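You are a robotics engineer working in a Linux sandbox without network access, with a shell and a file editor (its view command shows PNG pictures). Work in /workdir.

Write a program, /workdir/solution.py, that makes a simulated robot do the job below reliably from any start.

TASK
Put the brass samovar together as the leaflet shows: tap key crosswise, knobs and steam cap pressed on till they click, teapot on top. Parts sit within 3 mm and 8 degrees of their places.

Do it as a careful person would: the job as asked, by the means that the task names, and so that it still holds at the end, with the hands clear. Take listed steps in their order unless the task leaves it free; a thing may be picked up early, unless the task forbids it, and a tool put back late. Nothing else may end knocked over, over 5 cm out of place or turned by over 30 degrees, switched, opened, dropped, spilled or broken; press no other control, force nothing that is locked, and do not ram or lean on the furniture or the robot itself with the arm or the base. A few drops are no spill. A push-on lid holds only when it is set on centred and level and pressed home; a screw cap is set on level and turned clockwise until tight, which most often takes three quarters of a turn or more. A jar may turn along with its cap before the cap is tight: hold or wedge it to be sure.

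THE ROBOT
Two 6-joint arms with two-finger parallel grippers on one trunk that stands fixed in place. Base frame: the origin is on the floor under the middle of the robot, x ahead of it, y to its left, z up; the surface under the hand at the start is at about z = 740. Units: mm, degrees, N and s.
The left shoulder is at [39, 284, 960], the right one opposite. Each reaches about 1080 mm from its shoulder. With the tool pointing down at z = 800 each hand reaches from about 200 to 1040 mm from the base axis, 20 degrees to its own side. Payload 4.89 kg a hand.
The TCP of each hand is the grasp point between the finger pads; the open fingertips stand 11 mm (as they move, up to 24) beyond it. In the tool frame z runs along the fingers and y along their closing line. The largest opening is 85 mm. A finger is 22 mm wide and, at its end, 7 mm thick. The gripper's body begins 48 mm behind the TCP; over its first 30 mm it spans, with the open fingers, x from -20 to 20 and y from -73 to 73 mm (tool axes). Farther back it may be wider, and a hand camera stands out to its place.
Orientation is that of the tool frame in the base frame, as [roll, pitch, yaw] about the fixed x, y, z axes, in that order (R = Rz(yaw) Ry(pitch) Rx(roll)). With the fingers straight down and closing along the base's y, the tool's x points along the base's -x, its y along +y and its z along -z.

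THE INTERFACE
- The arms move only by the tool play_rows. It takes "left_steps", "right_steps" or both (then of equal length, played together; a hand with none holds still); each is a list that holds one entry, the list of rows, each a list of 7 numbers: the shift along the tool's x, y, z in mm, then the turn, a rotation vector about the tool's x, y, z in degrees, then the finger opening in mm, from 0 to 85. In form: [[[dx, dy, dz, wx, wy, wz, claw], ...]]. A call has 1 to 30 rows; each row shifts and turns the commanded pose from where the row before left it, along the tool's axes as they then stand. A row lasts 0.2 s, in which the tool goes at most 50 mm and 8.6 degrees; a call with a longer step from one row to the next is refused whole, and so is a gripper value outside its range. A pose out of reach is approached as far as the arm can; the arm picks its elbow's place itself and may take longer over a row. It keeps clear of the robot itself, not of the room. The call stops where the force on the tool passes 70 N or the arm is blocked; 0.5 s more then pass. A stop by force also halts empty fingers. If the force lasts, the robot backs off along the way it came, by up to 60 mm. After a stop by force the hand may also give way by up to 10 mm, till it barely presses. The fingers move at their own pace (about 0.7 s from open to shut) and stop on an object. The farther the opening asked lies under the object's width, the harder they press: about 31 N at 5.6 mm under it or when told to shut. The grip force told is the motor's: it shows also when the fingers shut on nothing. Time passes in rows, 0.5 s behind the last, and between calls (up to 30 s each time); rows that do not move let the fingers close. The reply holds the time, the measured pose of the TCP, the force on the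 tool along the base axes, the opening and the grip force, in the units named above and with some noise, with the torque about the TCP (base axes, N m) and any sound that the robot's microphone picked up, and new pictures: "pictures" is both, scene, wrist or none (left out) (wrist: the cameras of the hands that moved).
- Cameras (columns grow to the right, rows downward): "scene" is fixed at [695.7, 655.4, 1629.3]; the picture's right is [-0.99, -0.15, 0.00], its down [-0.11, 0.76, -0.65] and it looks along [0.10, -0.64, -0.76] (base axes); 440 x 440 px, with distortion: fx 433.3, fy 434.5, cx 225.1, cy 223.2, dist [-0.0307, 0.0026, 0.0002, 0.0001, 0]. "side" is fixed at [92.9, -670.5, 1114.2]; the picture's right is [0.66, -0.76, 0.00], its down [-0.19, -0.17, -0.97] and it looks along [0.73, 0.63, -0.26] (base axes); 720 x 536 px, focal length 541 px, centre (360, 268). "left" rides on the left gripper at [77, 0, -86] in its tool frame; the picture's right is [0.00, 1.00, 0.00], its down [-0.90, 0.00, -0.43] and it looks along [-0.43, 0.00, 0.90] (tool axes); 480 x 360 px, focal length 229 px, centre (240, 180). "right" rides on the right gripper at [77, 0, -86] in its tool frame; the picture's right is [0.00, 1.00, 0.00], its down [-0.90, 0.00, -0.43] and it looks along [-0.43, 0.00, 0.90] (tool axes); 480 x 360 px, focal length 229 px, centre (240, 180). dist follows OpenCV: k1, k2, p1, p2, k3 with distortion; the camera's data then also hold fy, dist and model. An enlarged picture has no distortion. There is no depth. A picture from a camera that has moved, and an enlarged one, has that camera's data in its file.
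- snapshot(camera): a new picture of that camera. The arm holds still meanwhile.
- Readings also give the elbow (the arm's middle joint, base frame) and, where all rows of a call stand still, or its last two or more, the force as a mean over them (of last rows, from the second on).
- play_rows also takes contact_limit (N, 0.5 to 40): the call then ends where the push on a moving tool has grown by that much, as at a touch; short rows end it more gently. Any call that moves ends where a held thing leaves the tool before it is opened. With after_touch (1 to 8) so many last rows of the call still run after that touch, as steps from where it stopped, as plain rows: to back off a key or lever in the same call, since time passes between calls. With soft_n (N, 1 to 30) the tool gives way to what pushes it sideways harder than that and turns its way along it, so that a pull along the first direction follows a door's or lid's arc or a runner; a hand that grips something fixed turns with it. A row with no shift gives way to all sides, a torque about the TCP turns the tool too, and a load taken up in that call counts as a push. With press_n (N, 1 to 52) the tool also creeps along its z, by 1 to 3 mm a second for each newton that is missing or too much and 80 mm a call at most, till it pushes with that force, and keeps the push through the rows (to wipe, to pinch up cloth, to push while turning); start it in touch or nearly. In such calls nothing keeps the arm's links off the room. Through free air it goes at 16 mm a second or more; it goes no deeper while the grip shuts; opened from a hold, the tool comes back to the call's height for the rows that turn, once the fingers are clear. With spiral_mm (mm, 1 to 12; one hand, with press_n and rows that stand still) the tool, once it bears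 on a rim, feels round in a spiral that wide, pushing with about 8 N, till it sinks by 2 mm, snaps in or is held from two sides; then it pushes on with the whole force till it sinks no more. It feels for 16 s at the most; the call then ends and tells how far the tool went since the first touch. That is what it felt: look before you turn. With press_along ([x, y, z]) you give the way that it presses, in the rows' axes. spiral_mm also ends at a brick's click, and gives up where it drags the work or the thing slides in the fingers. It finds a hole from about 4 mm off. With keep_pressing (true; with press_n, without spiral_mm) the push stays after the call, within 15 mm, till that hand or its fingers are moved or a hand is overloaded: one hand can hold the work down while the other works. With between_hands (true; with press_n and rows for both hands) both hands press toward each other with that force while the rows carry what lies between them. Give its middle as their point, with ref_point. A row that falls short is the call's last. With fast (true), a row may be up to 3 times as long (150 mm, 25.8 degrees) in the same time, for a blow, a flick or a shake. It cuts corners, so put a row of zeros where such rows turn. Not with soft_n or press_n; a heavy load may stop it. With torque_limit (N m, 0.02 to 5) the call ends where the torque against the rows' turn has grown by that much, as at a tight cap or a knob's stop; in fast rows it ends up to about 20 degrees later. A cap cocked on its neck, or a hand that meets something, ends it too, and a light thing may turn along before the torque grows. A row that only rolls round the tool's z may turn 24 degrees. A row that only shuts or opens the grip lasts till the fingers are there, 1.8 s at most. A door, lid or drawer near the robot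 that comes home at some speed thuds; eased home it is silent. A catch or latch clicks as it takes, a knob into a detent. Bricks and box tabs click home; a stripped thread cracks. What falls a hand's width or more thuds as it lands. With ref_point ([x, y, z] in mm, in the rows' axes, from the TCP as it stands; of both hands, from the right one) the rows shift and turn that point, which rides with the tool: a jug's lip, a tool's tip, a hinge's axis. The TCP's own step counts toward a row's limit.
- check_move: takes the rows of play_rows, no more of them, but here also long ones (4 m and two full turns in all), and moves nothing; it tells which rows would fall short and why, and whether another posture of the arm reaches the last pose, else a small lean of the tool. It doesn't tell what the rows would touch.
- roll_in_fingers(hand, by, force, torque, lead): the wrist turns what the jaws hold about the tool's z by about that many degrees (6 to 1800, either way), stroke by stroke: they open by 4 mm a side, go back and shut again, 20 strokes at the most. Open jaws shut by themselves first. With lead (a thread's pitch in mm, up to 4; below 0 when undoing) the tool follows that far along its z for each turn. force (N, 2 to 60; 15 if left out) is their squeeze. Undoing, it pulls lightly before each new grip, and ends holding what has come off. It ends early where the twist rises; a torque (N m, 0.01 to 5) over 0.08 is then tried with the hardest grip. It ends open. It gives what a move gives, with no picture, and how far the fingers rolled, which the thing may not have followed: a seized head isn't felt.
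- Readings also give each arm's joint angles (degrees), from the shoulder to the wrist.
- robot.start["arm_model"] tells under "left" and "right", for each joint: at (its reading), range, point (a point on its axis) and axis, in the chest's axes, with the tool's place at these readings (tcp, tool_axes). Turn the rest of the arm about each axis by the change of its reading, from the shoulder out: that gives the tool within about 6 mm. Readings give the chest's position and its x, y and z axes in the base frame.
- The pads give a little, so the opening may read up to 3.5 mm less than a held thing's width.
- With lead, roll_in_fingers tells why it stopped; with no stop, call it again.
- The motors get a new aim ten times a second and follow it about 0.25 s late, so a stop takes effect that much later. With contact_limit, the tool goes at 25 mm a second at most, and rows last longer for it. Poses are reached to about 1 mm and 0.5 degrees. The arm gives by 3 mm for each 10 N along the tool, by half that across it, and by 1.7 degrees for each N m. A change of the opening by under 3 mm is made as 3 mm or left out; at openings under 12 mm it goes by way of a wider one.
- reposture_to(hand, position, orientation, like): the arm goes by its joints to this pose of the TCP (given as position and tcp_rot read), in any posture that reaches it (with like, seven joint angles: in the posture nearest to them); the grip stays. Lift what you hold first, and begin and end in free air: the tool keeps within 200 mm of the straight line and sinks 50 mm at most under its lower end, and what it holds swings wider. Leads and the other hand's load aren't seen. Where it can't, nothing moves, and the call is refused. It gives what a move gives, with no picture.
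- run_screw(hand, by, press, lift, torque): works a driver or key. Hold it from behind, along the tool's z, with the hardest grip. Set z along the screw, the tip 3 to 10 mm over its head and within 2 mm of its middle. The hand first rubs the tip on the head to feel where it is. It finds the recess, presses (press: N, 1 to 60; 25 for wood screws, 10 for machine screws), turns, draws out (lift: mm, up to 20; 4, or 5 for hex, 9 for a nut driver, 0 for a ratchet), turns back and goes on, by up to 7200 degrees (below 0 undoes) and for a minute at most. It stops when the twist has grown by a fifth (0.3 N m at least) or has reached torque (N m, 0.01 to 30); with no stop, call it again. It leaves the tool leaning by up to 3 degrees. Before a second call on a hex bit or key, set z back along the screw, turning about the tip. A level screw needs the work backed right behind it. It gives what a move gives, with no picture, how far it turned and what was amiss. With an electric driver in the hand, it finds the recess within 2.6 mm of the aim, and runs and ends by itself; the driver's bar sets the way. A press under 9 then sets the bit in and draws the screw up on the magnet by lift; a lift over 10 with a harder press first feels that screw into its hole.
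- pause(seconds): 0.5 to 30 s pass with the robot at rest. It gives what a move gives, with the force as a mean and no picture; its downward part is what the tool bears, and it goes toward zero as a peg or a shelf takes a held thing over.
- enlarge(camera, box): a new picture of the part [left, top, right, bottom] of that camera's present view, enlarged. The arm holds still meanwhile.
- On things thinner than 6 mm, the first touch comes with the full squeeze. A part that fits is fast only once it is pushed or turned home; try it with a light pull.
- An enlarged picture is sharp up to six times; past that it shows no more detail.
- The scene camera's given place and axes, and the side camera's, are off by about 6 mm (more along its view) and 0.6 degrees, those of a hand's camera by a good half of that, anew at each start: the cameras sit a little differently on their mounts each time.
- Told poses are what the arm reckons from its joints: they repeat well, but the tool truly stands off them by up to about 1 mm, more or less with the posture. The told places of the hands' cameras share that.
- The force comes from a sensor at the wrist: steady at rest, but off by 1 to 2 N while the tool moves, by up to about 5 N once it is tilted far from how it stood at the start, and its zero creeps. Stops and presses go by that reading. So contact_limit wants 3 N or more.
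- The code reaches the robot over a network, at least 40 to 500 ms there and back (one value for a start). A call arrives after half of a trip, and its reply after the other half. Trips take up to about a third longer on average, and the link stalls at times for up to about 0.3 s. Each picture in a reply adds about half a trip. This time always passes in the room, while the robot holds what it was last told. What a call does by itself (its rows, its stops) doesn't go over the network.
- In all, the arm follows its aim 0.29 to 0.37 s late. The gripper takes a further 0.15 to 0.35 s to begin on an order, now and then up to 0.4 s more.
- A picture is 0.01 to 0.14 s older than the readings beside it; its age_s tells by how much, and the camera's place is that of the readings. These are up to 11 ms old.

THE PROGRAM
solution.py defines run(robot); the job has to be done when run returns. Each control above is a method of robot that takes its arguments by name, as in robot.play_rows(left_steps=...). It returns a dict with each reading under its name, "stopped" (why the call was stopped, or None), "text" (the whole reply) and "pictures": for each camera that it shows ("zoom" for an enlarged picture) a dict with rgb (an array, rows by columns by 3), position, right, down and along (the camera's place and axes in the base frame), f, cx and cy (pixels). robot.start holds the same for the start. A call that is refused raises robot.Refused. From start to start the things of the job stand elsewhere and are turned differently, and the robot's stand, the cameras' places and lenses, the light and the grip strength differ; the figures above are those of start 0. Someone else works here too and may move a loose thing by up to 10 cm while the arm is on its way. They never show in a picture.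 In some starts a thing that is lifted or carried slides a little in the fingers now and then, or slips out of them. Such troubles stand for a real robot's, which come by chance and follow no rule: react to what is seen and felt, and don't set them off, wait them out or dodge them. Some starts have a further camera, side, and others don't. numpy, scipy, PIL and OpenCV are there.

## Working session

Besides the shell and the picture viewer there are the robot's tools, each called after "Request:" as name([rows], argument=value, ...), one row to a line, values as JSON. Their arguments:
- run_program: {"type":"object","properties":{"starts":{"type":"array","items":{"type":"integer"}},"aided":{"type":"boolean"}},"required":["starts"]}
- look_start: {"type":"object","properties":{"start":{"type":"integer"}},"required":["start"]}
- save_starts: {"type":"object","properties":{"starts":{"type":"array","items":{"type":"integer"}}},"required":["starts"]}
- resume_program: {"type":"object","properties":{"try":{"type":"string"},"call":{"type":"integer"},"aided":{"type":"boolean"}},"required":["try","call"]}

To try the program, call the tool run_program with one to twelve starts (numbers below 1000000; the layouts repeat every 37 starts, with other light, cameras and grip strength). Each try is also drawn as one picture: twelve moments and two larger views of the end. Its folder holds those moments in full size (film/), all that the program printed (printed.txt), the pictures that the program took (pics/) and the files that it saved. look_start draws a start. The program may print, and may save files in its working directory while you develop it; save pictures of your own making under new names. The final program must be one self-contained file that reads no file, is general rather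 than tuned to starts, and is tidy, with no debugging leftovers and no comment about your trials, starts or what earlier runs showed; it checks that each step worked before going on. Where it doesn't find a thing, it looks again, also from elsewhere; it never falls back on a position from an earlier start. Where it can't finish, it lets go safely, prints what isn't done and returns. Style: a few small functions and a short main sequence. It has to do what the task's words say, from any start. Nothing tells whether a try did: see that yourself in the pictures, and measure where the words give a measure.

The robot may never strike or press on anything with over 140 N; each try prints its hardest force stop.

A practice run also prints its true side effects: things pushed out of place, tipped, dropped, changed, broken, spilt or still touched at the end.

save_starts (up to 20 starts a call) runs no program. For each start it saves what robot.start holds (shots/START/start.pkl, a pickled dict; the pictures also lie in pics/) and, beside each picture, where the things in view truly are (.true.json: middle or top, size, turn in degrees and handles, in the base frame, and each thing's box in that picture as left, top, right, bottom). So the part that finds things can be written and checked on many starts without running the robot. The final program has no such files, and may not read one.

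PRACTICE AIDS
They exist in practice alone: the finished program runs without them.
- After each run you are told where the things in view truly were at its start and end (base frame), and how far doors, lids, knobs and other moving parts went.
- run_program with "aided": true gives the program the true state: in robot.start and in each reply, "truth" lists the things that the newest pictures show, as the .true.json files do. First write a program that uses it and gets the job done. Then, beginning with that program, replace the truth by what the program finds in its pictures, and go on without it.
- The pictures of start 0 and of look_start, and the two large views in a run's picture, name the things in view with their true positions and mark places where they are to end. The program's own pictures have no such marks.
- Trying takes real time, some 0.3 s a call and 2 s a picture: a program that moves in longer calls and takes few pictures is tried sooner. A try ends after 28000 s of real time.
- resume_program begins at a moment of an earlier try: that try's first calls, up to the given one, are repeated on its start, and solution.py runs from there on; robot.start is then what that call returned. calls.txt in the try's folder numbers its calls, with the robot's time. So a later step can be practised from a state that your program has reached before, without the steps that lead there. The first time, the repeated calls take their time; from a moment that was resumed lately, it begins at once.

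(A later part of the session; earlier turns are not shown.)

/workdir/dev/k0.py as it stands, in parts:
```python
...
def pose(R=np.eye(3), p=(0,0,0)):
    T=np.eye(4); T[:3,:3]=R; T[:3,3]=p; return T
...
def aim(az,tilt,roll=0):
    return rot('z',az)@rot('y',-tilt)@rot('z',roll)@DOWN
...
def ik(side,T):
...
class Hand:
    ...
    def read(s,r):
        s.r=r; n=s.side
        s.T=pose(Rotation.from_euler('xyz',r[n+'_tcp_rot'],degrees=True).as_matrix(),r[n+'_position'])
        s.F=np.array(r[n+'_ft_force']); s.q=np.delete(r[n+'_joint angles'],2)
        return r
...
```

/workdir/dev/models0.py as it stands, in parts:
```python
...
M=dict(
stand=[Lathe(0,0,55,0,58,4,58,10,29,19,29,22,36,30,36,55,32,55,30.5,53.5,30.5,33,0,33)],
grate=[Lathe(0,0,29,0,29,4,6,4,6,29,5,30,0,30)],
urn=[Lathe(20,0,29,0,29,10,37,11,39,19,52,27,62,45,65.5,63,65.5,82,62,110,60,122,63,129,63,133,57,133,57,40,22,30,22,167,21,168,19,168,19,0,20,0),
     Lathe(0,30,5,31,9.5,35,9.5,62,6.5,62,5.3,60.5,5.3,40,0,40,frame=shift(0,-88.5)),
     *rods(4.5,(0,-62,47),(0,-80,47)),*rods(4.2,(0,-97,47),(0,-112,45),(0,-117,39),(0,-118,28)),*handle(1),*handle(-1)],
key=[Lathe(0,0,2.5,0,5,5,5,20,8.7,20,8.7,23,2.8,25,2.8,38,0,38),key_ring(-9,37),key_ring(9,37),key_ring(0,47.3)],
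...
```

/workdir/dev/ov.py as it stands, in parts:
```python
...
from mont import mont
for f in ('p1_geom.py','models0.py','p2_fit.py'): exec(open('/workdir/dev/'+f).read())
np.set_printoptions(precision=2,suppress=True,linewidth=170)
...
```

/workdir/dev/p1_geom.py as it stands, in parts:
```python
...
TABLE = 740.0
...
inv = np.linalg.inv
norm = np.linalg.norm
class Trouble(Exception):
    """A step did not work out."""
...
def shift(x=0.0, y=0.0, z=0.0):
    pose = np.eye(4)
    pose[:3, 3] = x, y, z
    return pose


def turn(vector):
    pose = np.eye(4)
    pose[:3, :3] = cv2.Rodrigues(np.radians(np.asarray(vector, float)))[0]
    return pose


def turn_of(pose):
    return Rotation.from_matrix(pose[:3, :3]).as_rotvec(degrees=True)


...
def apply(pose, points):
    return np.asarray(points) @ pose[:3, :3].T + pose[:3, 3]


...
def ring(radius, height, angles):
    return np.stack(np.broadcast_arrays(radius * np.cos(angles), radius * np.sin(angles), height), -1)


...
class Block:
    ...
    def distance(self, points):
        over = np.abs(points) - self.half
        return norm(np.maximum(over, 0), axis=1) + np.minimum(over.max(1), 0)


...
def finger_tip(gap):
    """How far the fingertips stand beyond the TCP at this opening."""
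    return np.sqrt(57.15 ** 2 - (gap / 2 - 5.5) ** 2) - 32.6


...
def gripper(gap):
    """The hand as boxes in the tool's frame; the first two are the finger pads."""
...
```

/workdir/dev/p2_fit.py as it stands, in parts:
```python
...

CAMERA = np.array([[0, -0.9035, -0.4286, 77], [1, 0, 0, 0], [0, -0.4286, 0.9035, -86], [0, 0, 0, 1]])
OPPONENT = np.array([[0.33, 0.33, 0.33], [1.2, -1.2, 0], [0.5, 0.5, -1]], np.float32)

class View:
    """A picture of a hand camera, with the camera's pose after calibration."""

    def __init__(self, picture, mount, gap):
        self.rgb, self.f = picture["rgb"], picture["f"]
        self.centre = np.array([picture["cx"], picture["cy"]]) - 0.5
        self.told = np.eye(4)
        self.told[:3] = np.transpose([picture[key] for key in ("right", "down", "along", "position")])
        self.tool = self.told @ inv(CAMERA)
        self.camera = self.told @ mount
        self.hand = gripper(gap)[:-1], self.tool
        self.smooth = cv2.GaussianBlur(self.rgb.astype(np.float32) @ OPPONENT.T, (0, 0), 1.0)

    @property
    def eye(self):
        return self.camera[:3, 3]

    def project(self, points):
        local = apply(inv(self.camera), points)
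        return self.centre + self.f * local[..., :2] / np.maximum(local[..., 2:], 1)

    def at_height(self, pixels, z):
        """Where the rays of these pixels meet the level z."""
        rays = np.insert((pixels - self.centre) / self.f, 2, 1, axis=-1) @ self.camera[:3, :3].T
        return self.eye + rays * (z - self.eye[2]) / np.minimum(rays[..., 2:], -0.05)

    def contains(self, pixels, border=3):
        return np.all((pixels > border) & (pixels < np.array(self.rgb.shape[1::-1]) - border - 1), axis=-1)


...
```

View /tmp/m.png

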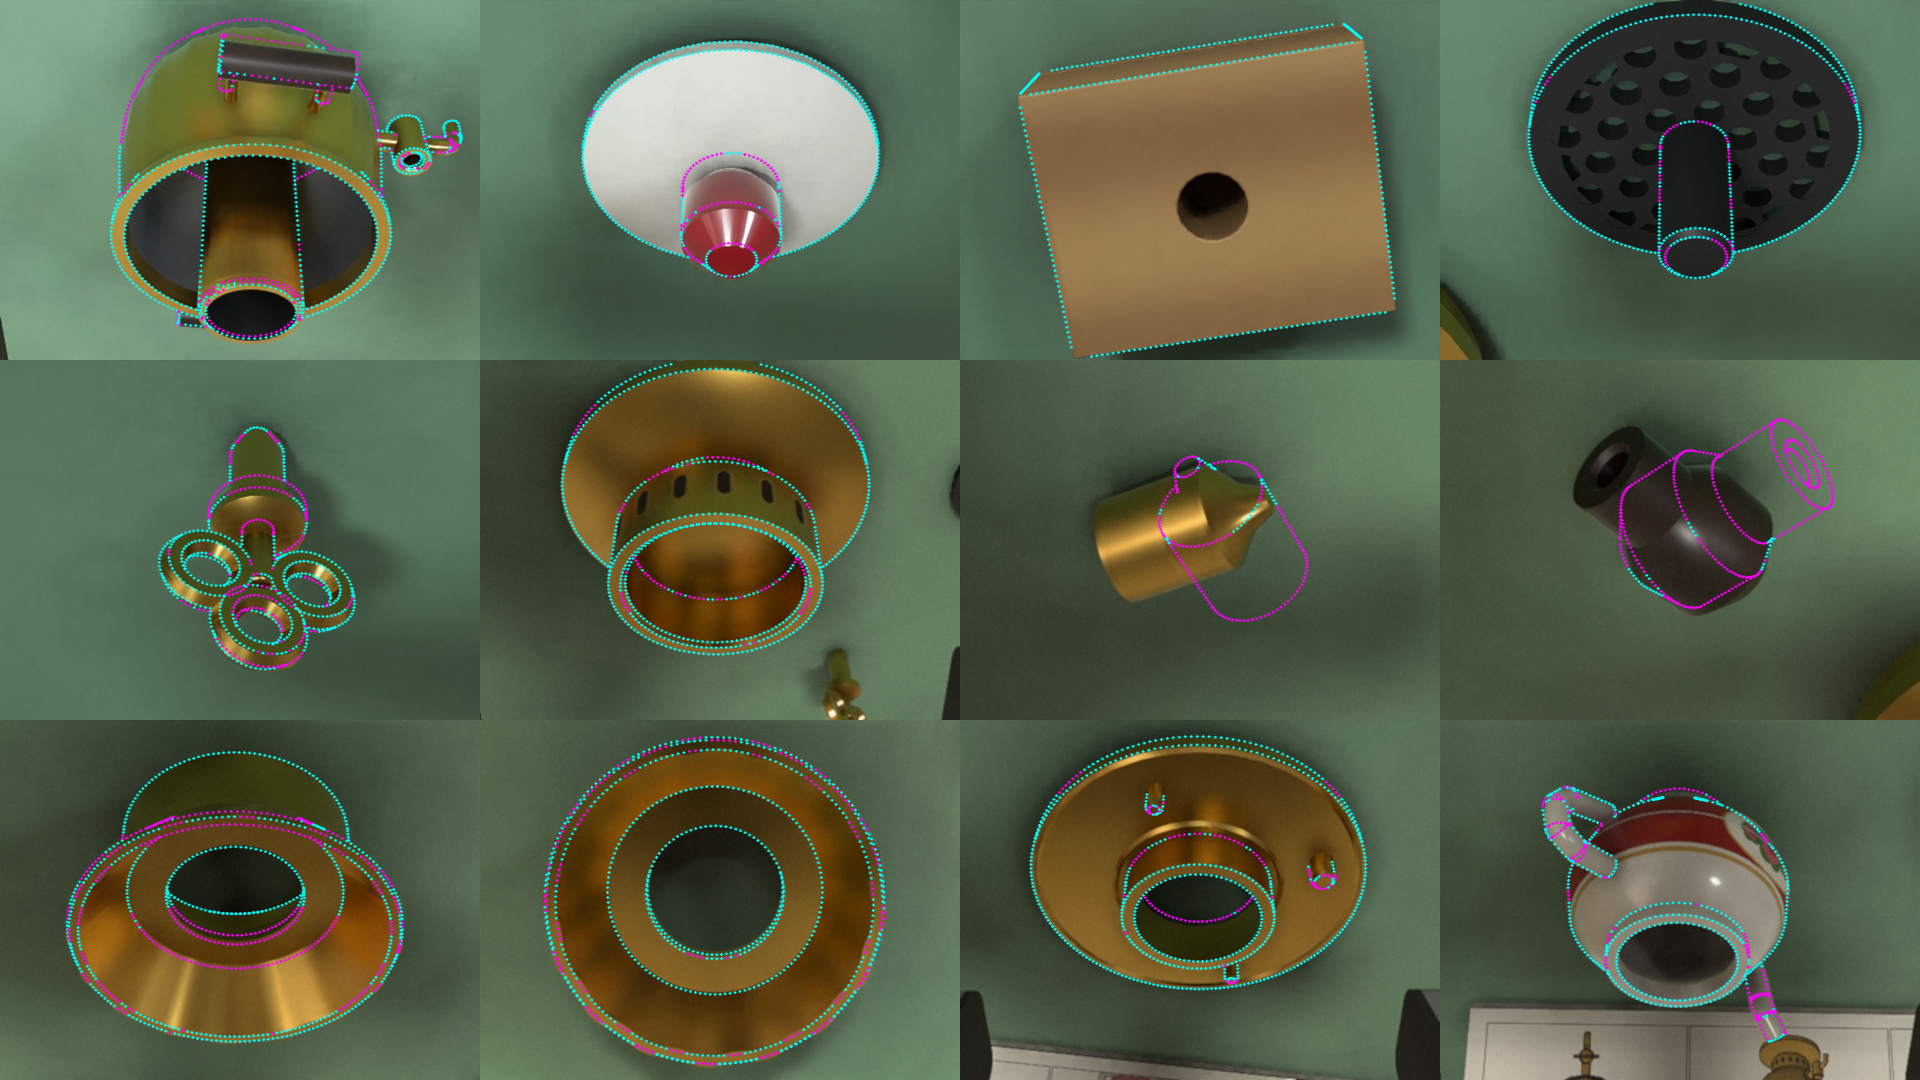

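```bash
cd /workdir/dev; python3 - <<'EOF'
import pickle,numpy as np
from scipy.spatial.transform import Rotation as R
np.set_printoptions(precision=3,suppress=True)
for s in range(5):
  st=pickle.load(open(f'../shots/{s}/start.pkl','rb'))
  for side in ('left','right'):
    p=st['pictures'][side]; C=np.eye(4); C[:3,:3]=np.array([p['right'],p['down'],p['along']]).T; C[:3,3]=p['position']
    T=np.eye(4); T[:3,:3]=R.from_euler('xyz',st[side+'_tcp_rot'],degrees=True).as_matrix(); T[:3,3]=st[side+'_position']
    D=np.linalg.inv(T)@C; print(s,side,D[:3,3],D[:3,2],D[:3,0])
EOF
cat > e3.py <<'EOF'
def run(robot):
    L=Hand(robot,'left')
    cmd=[L.T.copy()]
    def play(Ts,gap,**kw):
        rows=[]
        for T in Ts:
            D=np.linalg.inv(cmd[0])@T; cmd[0]=T
            rows.append([*map(float,D[:3,3]),*map(float,Rotation.from_matrix(D[:3,:3]).as_rotvec(degrees=True)),gap])
        return L.read(robot.play_rows(left_steps=[rows],**kw))
    def to(T,gap=0,still=0,n=None,**kw):
        v=Rotation.from_matrix(cmd[0][:3,:3].T@T[:3,:3]).as_rotvec(degrees=True)
        n=n or max(1,int(np.ceil(max(np.linalg.norm(T[:3,3]-cmd[0][:3,3])/40,np.linalg.norm(v)/8))))
        return play([pose(cmd[0][:3,:3]@Rotation.from_rotvec(v*k/n,degrees=True).as_matrix(),cmd[0][:3,3]+(T[:3,3]-cmd[0][:3,3])*k/n) for k in range(1,n+1)]+[T]*still,gap,**kw)
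    def err(): return np.r_[L.T[:3,3]-cmd[0][:3,3],Rotation.from_matrix(L.T[:3,:3]@cmd[0][:3,:3].T).as_rotvec(degrees=True)]
    R0=aim(-25,30)
    for p in ((780,60,950),(800,20,900),(760,90,930)):
        to(pose(R0,p)); print('arrive',err())
        for k in range(3): L.read(robot.pause(seconds=0.5)); print('   wait',err())
    for d in ((.3,0,0),)*4+((0,.3,0),)*4+((0,0,-.3),)*4+((0,0,-3),)*4:
        to(pose(R0,cmd[0][:3,3]+d),still=1); print(d,err())
    r=robot.enlarge(camera='left',box=[100,100,200,175]); print(list(r.keys()))
    for tilt in (0,30):
        to(pose(aim(0,tilt),(780,130,850))); to(pose(aim(0,tilt),(780,130,775)),still=3)
        print('F0',L.r['left_mean force'])
        r=to(pose(aim(0,tilt),(780,130,755)),n=10,contact_limit=3); print(r['stopped'],L.T[:3,3],L.F)
        cmd[0]=L.T.copy(); base=L.T[:3,3].copy()
        play([cmd[0]]*3,0); print('rest',L.T[:3,3]-base,L.r['left_mean force'])
        for k in range(5):
            to(pose(cmd[0][:3,:3],cmd[0][:3,3]-[0,0,1.5]),still=2); print(cmd[0][:3,3]-base,L.T[:3,3]-base,err()[3:],L.r['left_mean force'],L.r['left_torque'])
        to(pose(cmd[0][:3,:3],cmd[0][:3,3]+[0,0,30]),still=2); print('lifted',err())
        to(pose(cmd[0][:3,:3],base+[0,0,2]),still=2)
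        ax=cmd[0][:3,:3].T@[0,0,-1]
        r=play([cmd[0]]*12,0,press_n=30,press_along=list(map(float,ax))); print(L.T[:3,3]-base,L.F); print('\n'.join(l for l in r['text'].split('\n') if not l.startswith('right')))
        r=play([cmd[0]]*3,0); print(L.T[:3,3]-base,L.F)
        cmd[0]=L.T.copy()
        to(pose(cmd[0][:3,:3],cmd[0][:3,3]+[0,0,30]),still=2); print('lifted',err())
EOF
cat k0.py e3.py > ../solution.py
```

```text
0 left [ 74.851  -0.031 -85.331] [-0.429 -0.001  0.903] [0.001 1.    0.001]
0 right [ 76.351  -0.1   -86.167] [-0.429 -0.001  0.903] [-0.001  1.     0.001]
1 left [ 74.7   -0.03 -85.2 ] [-0.43   0.001  0.903] [ 0.001  1.    -0.   ]
1 right [ 75.999  -0.433 -86.4  ] [-0.429  0.     0.903] [0.001 1.    0.   ]
2 left [ 75.9   0.1 -84.5] [-0.431  0.     0.902] [-0.  1. -0.]
2 right [ 75.9  -0.7 -86.5] [-0.431  0.     0.902] [ 0.  1. -0.]
3 left [ 74.9   0.  -85.1] [-0.43  -0.     0.903] [-0.001  1.    -0.   ]
3 right [ 76.251  -0.6   -86.667] [-0.43  -0.     0.903] [-0.001  1.    -0.   ]
4 left [ 75.   -0.3 -85.2] [-0.431 -0.001  0.902] [0.    1.    0.002]
4 right [ 76.4  -0.5 -86.6] [-0.43  -0.     0.903] [-0.  1.  0.]
```

Request:
run_program(starts=[0])

```text
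start 0: the program ran to its end; ended at 83 s after 57 calls; force stops 0; side effects: none; picture: runs/005_start0/film.png
truly, at the start (base frame, mm): fire grate middle [833.0, 65.0, 755.0], turned 27.0 degrees; samovar urn middle [908.0, 328.0, 824.0], turned 173.0 degrees; tap key middle [961.0, 39.0, 768.0], turned 58.0 degrees; samovar lid middle [943.0, -240.0, 753.0], turned 20.0 degrees; samovar crown middle [789.0, -356.0, 756.0], turned 8.0 degrees; small teapot middle [949.0, -401.0, 773.0], turned -150.0 degrees; small teapot lid middle [735.0, 313.0, 755.0], turned 77.0 degrees; lid knob middle [812.0, -151.0, 751.0], turned -128.0 degrees; lid knob middle [746.0, -268.0, 751.0], turned -176.0 degrees; steam cap middle [668.0, -45.0, 748.0], turned 137.0 degrees; key block middle [705.0, 180.0, 753.0], turned -90.0 degrees; samovar stand middle [870.0, -50.0, 767.0], turned -90.0 degrees
truly, at the end (base frame, mm): fire grate middle [833.0, 65.0, 755.0], turned 27.0 degrees; samovar urn middle [908.0, 328.0, 824.0], turned 173.0 degrees; tap key middle [961.0, 39.0, 768.0], turned 58.0 degrees; samovar lid middle [943.0, -240.0, 753.0], turned 20.0 degrees; samovar crown middle [789.0, -356.0, 756.0], turned 8.0 degrees; small teapot middle [949.0, -401.0, 773.0], turned -150.0 degrees; small teapot lid middle [735.0, 313.0, 755.0], turned 77.0 degrees; lid knob middle [812.0, -151.0, 751.0], turned -128.0 degrees; lid knob middle [746.0, -268.0, 751.0], turned -176.0 degrees; steam cap middle [668.0, -45.0, 748.0], turned 137.0 degrees; key block middle [705.0, 180.0, 753.0], turned -90.0 degrees; samovar stand middle [870.0, -50.0, 767.0], turned -90.0 degrees
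far along as the tool got [780.  130.6 764.4] [0.5 0.  0.5]
rest [0.  0.  0.1] [0.41, -0.03, 0.24]
[ 0.   0.  -1.5] [0. 0. 0.] [0. 0. 0.] [-0.03, 0.09, 2.38] [0.01, 0.07, 0.0]
[ 0.  0. -3.] [0. 0. 0.] [0. 0. 0.] [-1.23, 0.53, 6.44] [0.0, 0.1, 0.02]
[ 0.   0.  -4.5] [0. 0. 0.] [0. 0. 0.] [-1.88, 0.79, 8.51] [0.05, 0.13, 0.02]
[ 0.  0. -6.] [0. 0. 0.] [0. 0. 0.] [-3.1, 1.1, 12.41] [0.03, 0.12, 0.0]
[ 0.   0.  -7.5] [0. 0. 0.] [0. 0. 0.] [-3.77, 1.34, 14.46] [0.0, 0.24, 0.01]
lifted [ 0.3  0.2 -0.1  0.1  0.   0. ]
[ 0.2 -0.2  0. ] [-6.1  3.3 29.8]
t: 57.2
left_position: [780.2, 130.4, 764.4]
left_tcp_rot: [179.8, 0.2, -179.9]
left_ft_force: [-6.1, 3.3, 29.8]
left_mean force: [-5.38, 2.91, 25.29]
left_torque: [0.05, 0.36, 0.0]
left_finger_gap: 0.0
left_grasp_force: 19.6
left_joint angles: [12.0, 52.4, 0.0, 70.7, 123.2, 90.2, 12.1]
left_elbow: [387.9, 343.1, 1220.1]
left joints allow a turn about the tool's z of: [180.0, -160.0]
chest position: [-0.8, -0.1, 959.9]
chest axes: [[1.0, 0.0, 0.0009], [0.0, 1.0, 0.0001], [-0.0009, -0.0001, 1.0]]
[ 0.2 -0.2  0. ] [-6.6  3.5 29.7]
lifted [  0.2   0.2 -15.8  -0.    0.1  -0. ]
F0 [-2.34, 1.22, 11.11]
stopped in row 3 (left hand): the force on the tool changed by as much as was asked; the commanded pose now lies on the row's line, as far along as the tool got [780.4 129.5 766.9] [0.1 1.9 1.2]
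rest [-0.1  0.   0. ] [0.27, 1.32, 0.19]
[ 0.   0.  -1.5] [-0.2  0.   0. ] [0. 0. 0.] [-0.64, 1.61, 3.32] [-0.2, -0.09, -0.09]
[ 0.  0. -3.] [-0.2  0.   0. ] [ 0.  -0.1  0. ] [-1.01, 1.9, 5.26] [-0.25, -0.03, -0.16]
[ 0.   0.  -4.5] [-0.2  0.   0. ] [ 0.  -0.2 -0. ] [-1.84, 2.28, 8.79] [-0.18, -0.05, -0.09]
[ 0.  0. -6.] [-0.3  0.   0. ] [ 0.  -0.2 -0. ] [-2.26, 2.48, 10.68] [-0.22, -0.01, -0.13]
[ 0.   0.  -7.5] [-0.3  0.  -0.1] [ 0.  -0.3  0. ] [-3.15, 2.94, 14.16] [-0.21, -0.01, -0.15]
lifted [-0.2  0.2 -0.7 -0.   0.1 -0. ]
[-0.4  0.1 -0.2] [-6.8  4.6 30.4]
t: 79.8
left_position: [780.0, 129.6, 766.7]
left_tcp_rot: [-179.6, 30.7, -179.9]
left_ft_force: [-6.8, 4.6, 30.4]
left_mean force: [-6.15, 4.07, 24.98]
left_torque: [-0.12, -0.01, -0.14]
left_finger_gap: 0.0
left_grasp_force: 19.6
left_joint angles: [14.2, 49.7, 0.0, 92.7, 172.4, 96.8, 12.3]
left_elbow: [372.1, 334.1, 1234.9]
left joints allow a turn about the tool's z of: [180.0, -160.0]
chest position: [-0.9, 0.0, 959.9]
chest axes: [[1.0, 0.0, 0.001], [0.0, 1.0, 0.0001], [-0.001, -0.0001, 1.0]]
[-0.4  0.1 -0.2] [-6.9  4.8 30.5]
lifted [  0.1  -0.1 -16.8  -0.    0.9  -0. ]
```

```bash
cd /workdir; cut -c1-260 $(ls -d runs/* | tail -1)/printed.txt | head -72
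```

```text
arrive [ 0.    0.4   0.    0.04  0.09 -0.  ]
   wait [-0.1   0.6   0.1  -0.12 -0.05  0.05]
   wait [ 0.    0.6   0.1  -0.12 -0.05  0.05]
   wait [-0.1   0.6   0.1  -0.12 -0.05  0.05]
arrive [-0.3  0.1 -0.1  0.   0.   0.1]
   wait [ 0.2   0.2  -0.2  -0.12 -0.05  0.05]
   wait [ 0.2   0.2  -0.2  -0.12 -0.05  0.05]
   wait [ 0.2   0.2  -0.2  -0.12 -0.05  0.05]
arrive [ 0.   -0.2  -0.6  -0.16 -0.14  0.05]
   wait [ 0.1   0.1  -0.4  -0.12 -0.05  0.05]
   wait [ 0.1   0.1  -0.4  -0.12 -0.05  0.05]
   wait [ 0.1   0.1  -0.4  -0.12 -0.05  0.05]
(0.3, 0, 0) [-0.2   0.1  -0.4  -0.12 -0.05  0.05]
(0.3, 0, 0) [-0.5   0.1  -0.4  -0.12 -0.05  0.05]
(0.3, 0, 0) [ 0.4   0.4  -0.2  -0.12 -0.05  0.05]
(0.3, 0, 0) [ 0.1   0.4  -0.2  -0.12 -0.05  0.05]
(0, 0.3, 0) [ 0.1   0.1  -0.2  -0.12 -0.05  0.05]
(0, 0.3, 0) [ 0.    0.3  -0.1  -0.12 -0.05  0.05]
(0, 0.3, 0) [ 0.    0.   -0.1  -0.12 -0.05  0.05]
(0, 0.3, 0) [ 0.   -0.3  -0.1  -0.12 -0.05  0.05]
(0, 0, -0.3) [ 0.   -0.3   0.2  -0.12 -0.05  0.05]
(0, 0, -0.3) [ 0.   -0.3   0.5  -0.12 -0.05  0.05]
(0, 0, -0.3) [-0.3  -0.1  -0.1  -0.12 -0.05  0.05]
(0, 0, -0.3) [-0.3  -0.1   0.2  -0.12 -0.05  0.05]
(0, 0, -3) [-0.1   0.   -0.   -0.12 -0.05  0.05]
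(0, 0, -3) [-0.2   0.1   0.1  -0.12 -0.05  0.05]
(0, 0, -3) [-0.2   0.2  -0.1  -0.12 -0.05  0.05]
(0, 0, -3) [-0.3   0.1  -0.   -0.12 -0.05  0.05]
['stopped', 'text', '4.80 times; it has an f, cx and cy of its own', 'pictures']
F0 [0.3, 0.14, -0.09]
stopped in row 8 (left hand): the force on the tool changed by as much as was asked; the commanded pose now lies on the row's line, as far along as the tool got [780.  130.6 764.4] [0.5 0.  0.5]
rest [0.  0.  0.1] [0.41, -0.03, 0.24]
[ 0.   0.  -1.5] [0. 0. 0.] [0. 0. 0.] [-0.03, 0.09, 2.38] [0.01, 0.07, 0.0]
[ 0.  0. -3.] [0. 0. 0.] [0. 0. 0.] [-1.23, 0.53, 6.44] [0.0, 0.1, 0.02]
[ 0.   0.  -4.5] [0. 0. 0.] [0. 0. 0.] [-1.88, 0.79, 8.51] [0.05, 0.13, 0.02]
[ 0.  0. -6.] [0. 0. 0.] [0. 0. 0.] [-3.1, 1.1, 12.41] [0.03, 0.12, 0.0]
[ 0.   0.  -7.5] [0. 0. 0.] [0. 0. 0.] [-3.77, 1.34, 14.46] [0.0, 0.24, 0.01]
lifted [ 0.3  0.2 -0.1  0.1  0.   0. ]
[ 0.2 -0.2  0. ] [-6.1  3.3 29.8]
t: 57.2
left_position: [780.2, 130.4, 764.4]
left_tcp_rot: [179.8, 0.2, -179.9]
left_ft_force: [-6.1, 3.3, 29.8]
left_mean force: [-5.38, 2.91, 25.29]
left_torque: [0.05, 0.36, 0.0]
left_finger_gap: 0.0
left_grasp_force: 19.6
left_joint angles: [12.0, 52.4, 0.0, 70.7, 123.2, 90.2, 12.1]
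left_elbow: [387.9, 343.1, 1220.1]
left joints allow a turn about the tool's z of: [180.0, -160.0]
chest position: [-0.8, -0.1, 959.9]
chest axes: [[1.0, 0.0, 0.0009], [0.0, 1.0, 0.0001], [-0.0009, -0.0001, 1.0]]
[ 0.2 -0.2  0. ] [-6.6  3.5 29.7]
lifted [  0.2   0.2 -15.8  -0.    0.1  -0. ]
F0 [-2.34, 1.22, 11.11]
stopped in row 3 (left hand): the force on the tool changed by as much as was asked; the commanded pose now lies on the row's line, as far along as the tool got [780.4 129.5 766.9] [0.1 1.9 1.2]
rest [-0.1  0.   0. ] [0.27, 1.32, 0.19]
[ 0.   0.  -1.5] [-0.2  0.   0. ] [0. 0. 0.] [-0.64, 1.61, 3.32] [-0.2, -0.09, -0.09]
[ 0.  0. -3.] [-0.2  0.   0. ] [ 0.  -0.1  0. ] [-1.01, 1.9, 5.26] [-0.25, -0.03, -0.16]
[ 0.   0.  -4.5] [-0.2  0.   0. ] [ 0.  -0.2 -0. ] [-1.84, 2.28, 8.79] [-0.18, -0.05, -0.09]
[ 0.  0. -6.] [-0.3  0.   0. ] [ 0.  -0.2 -0. ] [-2.26, 2.48, 10.68] [-0.22, -0.01, -0.13]
[ 0.   0.  -7.5] [-0.3  0.  -0.1] [ 0.  -0.3  0. ] [-3.15, 2.94, 14.16] [-0.21, -0.01, -0.15]
lifted [-0.2  0.2 -0.7 -0.   0.1 -0. ]
[-0.4  0.1 -0.2] [-6.8  4.6 30.4]
t: 79.8
left_position: [780.0, 129.6, 766.7]
left_tcp_rot: [-179.6, 30.7, -179.9]
left_ft_force: [-6.8, 4.6, 30.4]
left_mean force: [-6.15, 4.07, 24.98]
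left_torque: [-0.12, -0.01, -0.14]
left_finger_gap: 0.0
left_grasp_force: 19.6
```

```bash
cd /workdir/dev; python3 - <<'EOF'
import pickle,numpy as np
np.set_printoptions(precision=2,suppress=True)
log=pickle.load(open('../runs/003_start0/log.pkl','rb'))
for tag,side,T,p in log[::2]:
    p=p['zoom']; C=np.eye(4); C[:3,:3]=np.array([p['right'],p['down'],p['along']]).T; C[:3,3]=p['position']
    D=np.linalg.inv(T)@C; print(side,tag,D[:3,3],T[:3,:3]@(D[:3,3]-[77,0,-86]),T[:3,3])
log=pickle.load(open('../runs/004_start0/log.pkl','rb'))
for tag,side,Th,To,p in log[::5]:
    k=list(p)[0]; p=p[k]; C=np.eye(4); C[:3,:3]=np.array([p['right'],p['down'],p['along']]).T; C[:3,3]=p['position']
    D=np.linalg.inv(To)@C; print(side,tag,D[:3,3],To[:3,:3]@(D[:3,3]-[77,0,-86]),To[:3,3])
EOF
```

```text
left urn/20 [ 75.06  -0.23 -85.1 ] [ 2.14 -0.19 -0.17] [ 757.3  296.4 1022. ]
left small teapot lid/-10 [ 74.73   0.02 -85.32] [ 2.12  0.11 -1.06] [745.2 313.2 839.6]
left key block/-25.4 [ 74.96  -0.27 -85.24] [ 1.46 -0.51 -1.56] [738.  173.9 832.2]
left key block/20 [ 74.78   0.   -85.51] [ 2.23 -0.36  0.3 ] [658.7 187.6 845.3]
left fire grate/20 [ 75.25   0.07 -85.31] [ 1.83 -0.45 -0.06] [787.1  77.3 848.6]
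right samovar stand/20 [ 76.48  -0.21 -86.19] [ 0.46 -0.08  0.36] [797.8 -71.5 888.6]
right steam cap/-10 [ 76.14  -0.48 -86.39] [ 1.03 -0.11  0.23] [678.  -41.2 833.1]
right lid knob/-10 [ 76.29  -0.48 -86.39] [ 0.84 -0.34  0.26] [ 822.6 -148.9  836.7]
right lid knob2/-25.4 [ 76.07  -0.72 -86.47] [ 1.06 -0.69  0.03] [ 778.6 -267.1  830.5]
right lid knob2/20 [ 76.53  -0.43 -86.28] [ 0.35 -0.42  0.42] [ 698.7 -269.   843.9]
right samovar crown/-10 [ 76.53  -0.17 -86.22] [ 0.48 -0.22  0.13] [ 797.3 -356.7  850.6]
right samovar lid/20 [ 75.96  -0.3  -86.2 ] [ 0.92 -0.25  0.54] [ 881.5 -243.1  859.6]
left own85 [ 74.99  -0.09 -85.14] [ 1.99  0.27 -0.87] [690.1  -0.1 999.8]
left tip10/40 [ 76.16  -0.37 -86.5 ] [ 0.35 -0.15  0.98] [ 640.3 -284.6 1093. ]
left grip-80/85 [ 76.11  -0.35 -86.41] [ 0.35 -0.05  0.98] [ 639.4 -284.6 1092.8]
left own0 [ 74.93  -0.09 -85.33] [ 0.27 -2.05 -0.66] [ 690.1   -0.2 1000.2]
left small teapot lid/90 [ 76.55  -0.71 -86.31] [ 0.65 -0.41  0.46] [ 665.8 -137.8  951.5]
left urn/64.6 [ 76.29  -0.32 -86.36] [ 0.31 -0.07  0.79] [ 652.5 -216.5  953.9]
right samovar crown/64.6 [ 74.78  -0.27 -85.3 ] [ 0.01 -1.62  1.7 ] [ 664.9  136.9 1010.2]
right small teapot/own [ 76.19  -0.84 -86.5 ] [ 0.94 -0.69  0.5 ] [ 690.2    0.4 1000.1]
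right lid knob2/90 [ 75.26   0.11 -84.95] [ 0.3  -1.07  1.71] [666.7 138.5 959.5]
```

```bash
cd /workdir/dev; python3 - <<'EOF'
s=open('p2_fit.py').read()
s=s.replace('''CAMERA = np.array([[0, -0.9035, -0.4286, 77], [1, 0, 0, 0], [0, -0.4286, 0.9035, -86], [0, 0, 0, 1]])
''','')
a=s.index('    """A picture of a hand camera'); b=s.index('    @property')
s=s[:a]+'''    """A picture of a hand's camera."""

    def __init__(self, picture, tool, mount, gap):
        self.rgb, self.f = picture["rgb"], picture["f"]
        self.centre = np.array([picture["cx"], picture["cy"]]) - 0.5
        self.tool, self.camera = tool, tool @ mount
        self.hand = gripper(gap)[:-1], tool
        self.smooth = cv2.GaussianBlur(self.rgb.astype(np.float32) @ OPPONENT.T, (0, 0), 1.0)

'''+s[b:]
open('p2_fit.py','w').write(s)
EOF
cat > p4_arm.py <<'EOF'


# ---------------------------------------------------------------- arms

DOWN = np.diag([-1.0, 1, -1, 1])
SIGN = {"left": 1, "right": -1}


def aimed(azimuth, tilt, roll=0.0):
    """The tool pointing down, then tilted toward azimuth; with tilt > 0 its camera is underneath."""
    return turn(azimuth * Z) @ turn(-tilt * Y) @ turn(roll * Z) @ DOWN


def posture(side, poses):
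    """For an array of tool poses: the joints, the degrees to spare, and balls that cover the arm."""
    mirror = np.diag([1.0, SIGN[side], 1, 1])
    poses = mirror @ poses @ mirror
    shoulder = np.array([60, 420, 960])
    wrist = poses[..., :3, 3] - 242 * poses[..., :3, 2] - shoulder
    span = np.maximum(norm(wrist[..., :2], axis=-1), 135)
    pan = np.arctan2(wrist[..., 1], wrist[..., 0]) + np.arcsin(134 / span)
    ahead, aside = ring(1, 0, pan), ring(1, 0, pan + np.pi / 2)
    pitch = np.arctan2(-np.sum(ahead * poses[..., :3, 2], -1), -poses[..., 2, 2])
    sideways = [np.sum(aside * poses[..., :3, k], -1) for k in range(3)]
    out, up = np.sqrt(span ** 2 - 134 ** 2) - 100 * np.cos(pitch), wrist[..., 2] + 100 * np.sin(pitch)
    elbow = np.arccos(np.clip((out ** 2 + up ** 2 - 425 ** 2 - 392 ** 2) / (2 * 425 * 392), -1, 1))
    lift = np.arctan2(out, up) - np.arctan2(392 * np.sin(elbow), 425 + 392 * np.cos(elbow))
    joints = np.degrees(np.stack([-pan, lift, elbow, lift + elbow - pitch, np.arccos(-sideways[2].clip(-1, 1)),
                                  np.arctan2(-sideways[0], sideways[1])], -1))
    spare = np.minimum(joints - (-70, -60, 6, -40, 15, -173), (80, 105, 150, 260, 163, 173) - joints).min(-1)
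    at_elbow = 425 * (ahead * np.sin(lift)[..., None] + Z * np.cos(lift)[..., None])
    at_wrist = ahead * out[..., None] + Z * up[..., None]
    balls = [at_elbow + share * (at_wrist - at_elbow) for share in np.linspace(0, 1, 6)]
    balls += [at_wrist - 65 * aside, at_wrist - 134 * aside, wrist]
    return joints, spare, (np.stack(balls, -2) + shoulder) * (1, SIGN[side], 1)


def sweep(start, end, rise=0.0, pull=(0, 0, 0), wind=0, pace=35):
    """Poses from start to end along an arch, one for each row, with a gentle start and stop."""
    delta = end @ inv(start)
    quaternion = Rotation.from_matrix(delta[:3, :3]).as_quat(canonical=True)
    twist = np.degrees(2 * np.arctan2(quaternion[2], quaternion[3])) + wind
    lean = turn_of(turn(-twist * Z) @ delta)
    a, b = start[:3, 3], end[:3, 3]
    bulge = rise * Z + pull
    t = np.linspace(0, 1, 50)[:, None]
    curve = a + (b - a) * (3 - 2 * t) * t ** 2 + bulge * 4 * t * (1 - t)
    effort = np.maximum(norm(np.diff(curve, axis=0), axis=1) / pace,
                        np.hypot(twist, norm(lean)) * 1.1 * np.diff(((3 - 2 * t) * t ** 2)[:, 0]) / 7.5)
    effort = np.append(0, np.cumsum(effort + 1e-9))
    speeds = np.ones(int(effort[-1] + 1.8))
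    speeds[[0, -1]] = 0.6
    poses = []
    for t in np.interp(np.cumsum(speeds) / speeds.sum() * effort[-1], effort, t[:, 0]):
        s = (3 - 2 * t) * t ** 2
        poses.append(turn(s * twist * Z) @ turn(s * lean) @ start)
        poses[-1][:3, 3] = a + (b - a) * s + bulge * 4 * t * (1 - t)
    return np.array(poses)


class Arm:
    """One arm: what it reads, where it is told to be, and its camera."""

    def __init__(self, robot, side):
        self.robot, self.side = robot, side
        self.read(robot.start)
        self.aim, self.opening = self.pose, 85.0
        told = np.eye(4)
        told[:3] = np.transpose([robot.start["pictures"][side][key] for key in ("right", "down", "along", "position")])
        self.mount = inv(self.pose) @ told
        self.lens = {key: robot.start["pictures"][side][key] for key in ("f", "cx", "cy")}
        self.home = shift(480, SIGN[side] * 450, 1120) @ DOWN

    def read(self, reply):
        reading = {key[len(self.side) + 1:]: value for key, value in reply.items() if key.startswith(self.side)}
        self.pose = shift(*reading["position"])
        self.pose[:3, :3] = Rotation.from_euler("xyz", reading["tcp_rot"], degrees=True).as_matrix()
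        self.force = np.array(reading.get("mean force", reading["ft_force"]))
        self.gap, self.text = reading["finger_gap"], reply["text"]

    def play(self, poses, **options):
        """Go through the poses, one row each. Returns why the arm stopped early, or None."""
        for first in range(0, len(poses), 30):
            rows = []
            for pose in poses[first:first + 30]:
                step, self.aim = inv(self.aim) @ pose, pose
                rows.append([*step[:3, 3].tolist(), *turn_of(step).tolist(), float(self.opening)])
            reply = self.robot.play_rows(**{self.side + "_steps": [rows]}, **options)
            self.read(reply)
            if reply["stopped"]:
                self.aim = self.pose
                return reply["stopped"]
        return None

    def follow(self, path):
        """Go along a path through free air and come to rest at its end."""
        stopped = self.play([*path, path[-1], path[-1]])
        error = inv(self.aim) @ self.pose
        if norm(error[:3, 3]) > 2 or norm(turn_of(error)) > 1.2:
            self.aim = self.pose
        if stopped:
            raise Trouble(f"the {self.side} arm {stopped}")

    def straight(self, pose, pace=25):
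        self.follow(sweep(self.aim, pose, pace=pace))

    def grip(self, opening):
        self.opening = opening
        self.play([self.aim] * 3)

    def snapshot(self):
        return View(self.robot.snapshot(camera=self.side)["pictures"][self.side], self.pose, self.mount, self.gap)

    def zoom(self, points, margin):
        """An enlarged picture that shows the points with a margin (mm) round them."""
        local = apply(inv(self.pose @ self.mount), points)
        centre = np.array([self.lens["cx"], self.lens["cy"]])
        pixels = centre + self.lens["f"] * local[:, :2] / np.maximum(local[:, 2:], 30)
        need = np.ptp(pixels, axis=0) / 2 + self.lens["f"] * margin / max(local[:, 2].mean(), 30)
        half = centre * np.clip((need / centre).max(), 1 / 6, 1)
        middle = np.clip((pixels.min(0) + pixels.max(0)) / 2, half, 2 * centre - half)
        box = np.rint([*middle - half, *middle + half]).astype(int).tolist()
        return View(self.robot.enlarge(camera=self.side, box=box)["pictures"]["zoom"], self.pose, self.mount, self.gap)
EOF
cat > e4.py <<'EOF'
import pickle
def truth_pose(t):
    n={'fire grate':'grate','samovar urn':'urn','tap key':'key','samovar lid':'lid','samovar crown':'crown','small teapot':'teapot','small teapot lid':'teapot_lid','lid knob':'knob','steam cap':'cap','key block':'block','samovar stand':'stand'}.get(t['name'])
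    if n is None: return None,None
    c=t['centre']
    if t['tilt']<45:
        P=shift(c[0],c[1],t['foot_top_z'][0])@turn((t['yaw']+180*(n=='teapot'))*Z)
        return n,P@shift(0,29*(n=='urn'))
    return n,shift(*c)@turn(t['yaw']*Z)@turn(t['tilt']*Y)@turn(90*(n=='key')*Z)@shift(0,0,-t['size'][2]/2)
def run(robot):
    arms=[Arm(robot,s) for s in SIGN]
    things=[truth_pose(t) for t in robot.start['truth']]; things=[t for t in things if t[0]]
    skin=lambda n:np.vstack([apply(s.frame,s.skin(8)) for s in M[n]])
    cloud=np.vstack([apply(P,skin(n)) for n,P in things])
    G=gripper(85)
    def clear(side,T):
        q,sp,b=posture(side,T)
        if sp<3: return -1
        loc=apply(inv(T),cloud); loc=loc[norm(loc,axis=1)<260]
        d=min([g.distance(apply(inv(g.frame),loc)).min() for g in G]) if len(loc) else 99
        low=min(apply(T@g.frame,g.skin(300))[:,2].min() for g in G)-TABLE
        far=max(apply(T@g.frame,g.skin(300))[:,0].max() for g in G)
        return min(d,low,1040-far,norm(b[:,None]-cloud[::5],axis=2).min()-65,b[:,2].min()-TABLE-65)
    def go(a,T):
        for rise,wind in itertools.product((0,60,150),(0,360,-360)):
            p=sweep(a.aim,T,rise,(-rise*.7,0,0),wind,45)
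            q,sp,b=posture(a.side,p)
            if sp.min()>0 and np.abs(np.diff(q,axis=0)).max()<40 and all(clear(a.side,t)>15 for t in p):
                a.follow(p); return True
    rng=np.random.default_rng(1); log=[]
    for a in arms: go(a,a.home)
    for a in arms:
        for gap in (85,50,20):
            a.grip(gap); tip=finger_tip(gap)
            v=a.zoom(apply(a.pose,[(x,y*(gap/2+8),z) for x in (-11,11) for y in (-1,1) for z in (tip,tip-37)]),3)
            log.append(dict(n='pads',side=a.side,T=a.pose,gap=a.gap,rgb=v.rgb,f=v.f,c=v.centre,mount=a.mount,i=-1,P=a.pose))
        a.grip(85)
        for i,(n,P) in enumerate(things):
            if n!='stand' and SIGN[a.side]*P[1,3]<0: continue
            pts=apply(P,skin(n)); c=(pts.min(0)+pts.max(0))/2; size=norm(np.ptp(pts,axis=0))
            got=0
            for k in range(300):
                R=aimed(rng.uniform(-180,180),rng.uniform(0,45),rng.uniform(-180,180)); d=rng.uniform(150,200)+size*.7
                ray=(R@a.mount)[:3,:3]@np.array([0,-.15,1]); 
                if ray[2]>-.3: continue
                T=shift(*(c-d*ray/norm(ray)-(R@a.mount)[:3,3]))@R
                if clear(a.side,T)<25 or not go(a,T): continue
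                pic=robot.enlarge(camera=a.side,box=[0,0,80,60])['pictures']['zoom'] if 0 else None
                v=a.zoom(pts,9)
                log.append(dict(n=n,side=a.side,T=a.pose,gap=a.gap,rgb=v.rgb,f=v.f,c=v.centre,mount=a.mount,i=i,P=P))
                got+=1
                if got>=6: break
            print(a.side,n,got)
        go(a,a.home)
    pickle.dump(log,open('log.pkl','wb'))
EOF
cat p1_geom.py models0.py p2_fit.py p4_arm.py e4.py > ../solution.py
python3 - <<'EOF'
exec(open('/workdir/solution.py').read())
import k0
rng=np.random.default_rng(0)
for side in SIGN:
  for k in range(3):
    T=shift(700,rng.uniform(-200,200),900)@aimed(*rng.uniform(-60,60,3))
    print(posture(side,T)[0].round(1),k0.ik(side,T).round(1))
p=sweep(shift(500,0,900)@aimed(0,30),shift(800,200,900)@aimed(120,-40),100,wind=-360)
D=inv(p[:-1])@p[1:]; print(len(p),max(norm(turn_of(d)) for d in D),norm(D[:,:3,3],axis=1).max(),np.abs(p[-1]-shift(800,200,900)@aimed(120,-40)).max())
print(len(sweep(np.eye(4),shift(0,0,.3))),len(sweep(np.eye(4),np.eye(4))))
EOF
```

```text
Traceback (most recent call last):
  File "<stdin>", line 7, in <module>
AttributeError: 'NoneType' object has no attribute 'round'
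```

```bash
cd /workdir/dev; python3 - <<'EOF'
exec(open('/workdir/solution.py').read())
import k0
rng=np.random.default_rng(0)
for side in SIGN:
  for k in range(3):
    T=shift(700,rng.uniform(-200,200),900)@aimed(*rng.uniform(-60,60,3))
    print(posture(side,T)[0].round(1),posture(side,T)[1],k0.ik(side,T))
p=sweep(shift(500,0,900)@aimed(0,30),shift(800,200,900)@aimed(120,-40),100,wind=-360)
D=inv(p[:-1])@p[1:]; print(len(p),max(norm(turn_of(d)) for d in D),norm(D[:,:3,3],axis=1).max(),np.abs(p[-1]-shift(800,200,900)@aimed(120,-40)).max())
print(len(sweep(np.eye(4),shift(0,0,.3))),len(sweep(np.eye(4),np.eye(4))))
EOF
```

```text
[ 21.   79.5   0.   24.6  95.4 -61.8] -6.0 None
[ 17.8  33.5  85.  123.5 101.8  94.4] 61.20418714214158 [ 17.83  33.53  84.97 123.49 101.8   94.39]
[ 33.2  44.2  73.2 120.9 127.8  24.6] 35.237780680411205 [ 33.25  44.17  73.17 120.87 127.76  24.57]
[ 39.8  61.6  34.6  93.2 117.4 135.4] 28.632334072729797 [ 39.82  61.58  34.63  93.21 117.41 135.44]
[29.6 76.6  0.  54.5 80.2 32. ] -6.0 None
[ 14.7  30.   94.1 134.7 107.6  40.5] 55.39715238344708 [ 14.75  29.99  94.12 134.74 107.6   40.52]
39 6.686684502754033 21.8057553455464 2.220446049250313e-16
1 1
```

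Request:
run_program(starts=[14,19,4,9], aided=true)

```text
start 14: the program ran to its end; ended at 424 s after 168 calls; force stops 0; side effects: none; picture: runs/006_start14/film.png
truly, at the start (base frame, mm): fire grate middle [979.0, 143.0, 755.0], turned 100.0 degrees; samovar urn middle [879.0, 377.0, 824.0], turned 86.0 degrees; tap key middle [694.0, 35.0, 768.0], turned 55.0 degrees; samovar lid middle [851.0, -138.0, 753.0], turned 11.0 degrees; samovar crown middle [662.0, -281.0, 756.0], turned 180.0 degrees; small teapot middle [799.0, -322.0, 773.0], turned 20.0 degrees; small teapot lid middle [721.0, 149.0, 755.0], turned 178.0 degrees; lid knob middle [703.0, 84.0, 751.0], turned -165.0 degrees; lid knob middle [645.0, -30.0, 751.0], turned -99.0 degrees; steam cap middle [660.0, -127.0, 748.0], turned 38.0 degrees; key block middle [655.0, 280.0, 753.0], turned -90.0 degrees
truly, at the end (base frame, mm): fire grate middle [979.0, 143.0, 755.0], turned 100.0 degrees; samovar urn middle [879.0, 377.0, 824.0], turned 86.0 degrees; tap key middle [694.0, 35.0, 768.0], turned 55.0 degrees; samovar lid middle [851.0, -138.0, 753.0], turned 11.0 degrees; samovar crown middle [662.0, -281.0, 756.0], turned 180.0 degrees; small teapot middle [799.0, -322.0, 773.0], turned 20.0 degrees; small teapot lid middle [721.0, 149.0, 755.0], turned 178.0 degrees; lid knob middle [703.0, 84.0, 751.0], turned -165.0 degrees; lid knob middle [645.0, -30.0, 751.0], turned -99.0 degrees; steam cap middle [660.0, -127.0, 748.0], turned 38.0 degrees; key block middle [655.0, 280.0, 753.0], turned -90.0 degrees
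left grate 6
left urn 6
left key 6
left teapot_lid 6
left knob 6
left block 6
right lid 6
right crown 6
right teapot 6
right knob 6
right cap 6

start 19: the program ran to its end; ended at 479 s after 188 calls; force stops 0; side effects: none; picture: runs/006_start19/film.png
truly, at the start (base frame, mm): fire grate middle [722.0, 26.0, 755.0], turned 64.0 degrees; samovar urn middle [913.0, 377.0, 824.0], turned 47.0 degrees; tap key middle [719.0, 80.0, 748.0], turned -136.0 degrees; samovar lid middle [839.0, -182.0, 753.0], turned 62.0 degrees; samovar crown middle [828.0, -434.0, 756.0], turned 30.0 degrees; small teapot middle [974.0, -465.0, 773.0], turned 34.0 degrees; small teapot lid middle [841.0, 174.0, 755.0], turned -5.0 degrees; lid knob middle [950.0, 93.0, 751.0], turned 156.0 degrees; lid knob middle [704.0, -159.0, 751.0], turned -75.0 degrees; steam cap middle [957.0, -246.0, 748.0], turned 33.0 degrees; key block middle [724.0, 168.0, 753.0], turned -71.0 degrees; samovar stand middle [870.0, 0.0, 767.0], turned -90.0 degrees
truly, at the end (base frame, mm): fire grate middle [722.0, 26.0, 755.0], turned 64.0 degrees; samovar urn middle [913.0, 377.0, 824.0], turned 47.0 degrees; tap key middle [719.0, 80.0, 748.0], turned -136.0 degrees; samovar lid middle [839.0, -182.0, 753.0], turned 62.0 degrees; samovar crown middle [828.0, -434.0, 756.0], turned 30.0 degrees; small teapot middle [974.0, -465.0, 773.0], turned 34.0 degrees; small teapot lid middle [841.0, 174.0, 755.0], turned -5.0 degrees; lid knob middle [950.0, 93.0, 751.0], turned 156.0 degrees; lid knob middle [704.0, -159.0, 751.0], turned -75.0 degrees; steam cap middle [957.0, -246.0, 748.0], turned 33.0 degrees
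left grate 6
left urn 6
left key 6
left teapot_lid 6
left knob 6
left block 6
left stand 6
right lid 6
right crown 6
right teapot 6
right knob 6
right cap 6
right stand 6

start 4: the program ran to its end; ended at 452 s after 194 calls; force stops 0; side effects: none; picture: runs/006_start4/film.png
truly, at the start (base frame, mm): fire grate middle [935.0, 6.0, 755.0], turned 55.0 degrees; samovar urn middle [841.0, 343.0, 824.0], turned 179.0 degrees; tap key middle [759.0, 503.0, 768.0], turned 37.0 degrees; samovar lid middle [878.0, -141.0, 753.0], turned 16.0 degrees; samovar crown middle [649.0, -271.0, 756.0], turned -140.0 degrees; small teapot middle [834.0, -311.0, 773.0], turned 87.0 degrees; small teapot lid middle [635.0, 482.0, 755.0], turned 133.0 degrees; lid knob middle [625.0, 131.0, 751.0], turned -97.0 degrees; lid knob middle [778.0, -20.0, 751.0], turned -127.0 degrees; steam cap middle [616.0, -38.0, 748.0], turned -176.0 degrees; key block middle [655.0, 330.0, 753.0], turned -90.0 degrees; samovar stand middle [820.0, 100.0, 767.0], turned -90.0 degrees
truly, at the end (base frame, mm): fire grate middle [935.0, 6.0, 755.0], turned 55.0 degrees; samovar urn middle [841.0, 343.0, 824.0], turned 179.0 degrees; tap key middle [759.0, 503.0, 768.0], turned 37.0 degrees; samovar lid middle [878.0, -141.0, 753.0], turned 16.0 degrees; samovar crown middle [649.0, -271.0, 756.0], turned -140.0 degrees; small teapot middle [834.0, -311.0, 773.0], turned 87.0 degrees; small teapot lid middle [635.0, 482.0, 755.0], turned 133.0 degrees; lid knob middle [625.0, 131.0, 751.0], turned -97.0 degrees; lid knob middle [778.0, -20.0, 751.0], turned -127.0 degrees; steam cap middle [616.0, -38.0, 748.0], turned -176.0 degrees; key block middle [655.0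, 330.0, 753.0], turned -90.0 degrees
left grate 6
left urn 6
left key 6
left teapot_lid 6
left knob 6
left block 6
left stand 6
right lid 6
right crown 6
right teapot 6
right knob 6
right cap 6
right stand 6

start 9: the program ran to its end; ended at 503 s after 191 calls; force stops 0; side effects: none; picture: runs/006_start9/film.png
truly, at the start (base frame, mm): fire grate middle [597.0, -155.0, 755.0], turned 136.0 degrees; samovar urn middle [842.0, 352.0, 824.0], turned 124.0 degrees; tap key middle [948.0, 41.0, 768.0], turned 145.0 degrees; samovar lid middle [891.0, -162.0, 753.0], turned 121.0 degrees; samovar crown middle [687.0, -372.0, 756.0], turned 132.0 degrees; small teapot middle [854.0, -479.0, 773.0], turned -152.0 degrees; small teapot lid middle [697.0, 136.0, 755.0], turned -65.0 degrees; lid knob middle [897.0, -301.0, 751.0], turned -106.0 degrees; lid knob middle [757.0, -170.0, 751.0], turned 45.0 degrees; steam cap middle [679.0, -93.0, 748.0], turned -43.0 degrees; key block middle [655.0, 230.0, 753.0], turned -90.0 degrees; samovar stand middle [820.0, 0.0, 767.0], turned -90.0 degrees
truly, at the end (base frame, mm): fire grate middle [597.0, -155.0, 755.0], turned 136.0 degrees; samovar urn middle [842.0, 352.0, 824.0], turned 124.0 degrees; tap key middle [948.0, 41.0, 768.0], turned 145.0 degrees; samovar lid middle [891.0, -162.0, 753.0], turned 121.0 degrees; samovar crown middle [687.0, -372.0, 756.0], turned 132.0 degrees; small teapot middle [854.0, -479.0, 773.0], turned -152.0 degrees; small teapot lid middle [697.0, 136.0, 755.0], turned -65.0 degrees; lid knob middle [897.0, -301.0, 751.0], turned -106.0 degrees; lid knob middle [757.0, -170.0, 751.0], turned 45.0 degrees; steam cap middle [679.0, -93.0, 748.0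], turned -43.0 degrees
left urn 6
left key 6
left teapot_lid 6
left block 6
left stand 6
right grate 6
right lid 6
right crown 6
right teapot 6
right knob 6
right knob 6
right cap 6
right stand 6
```

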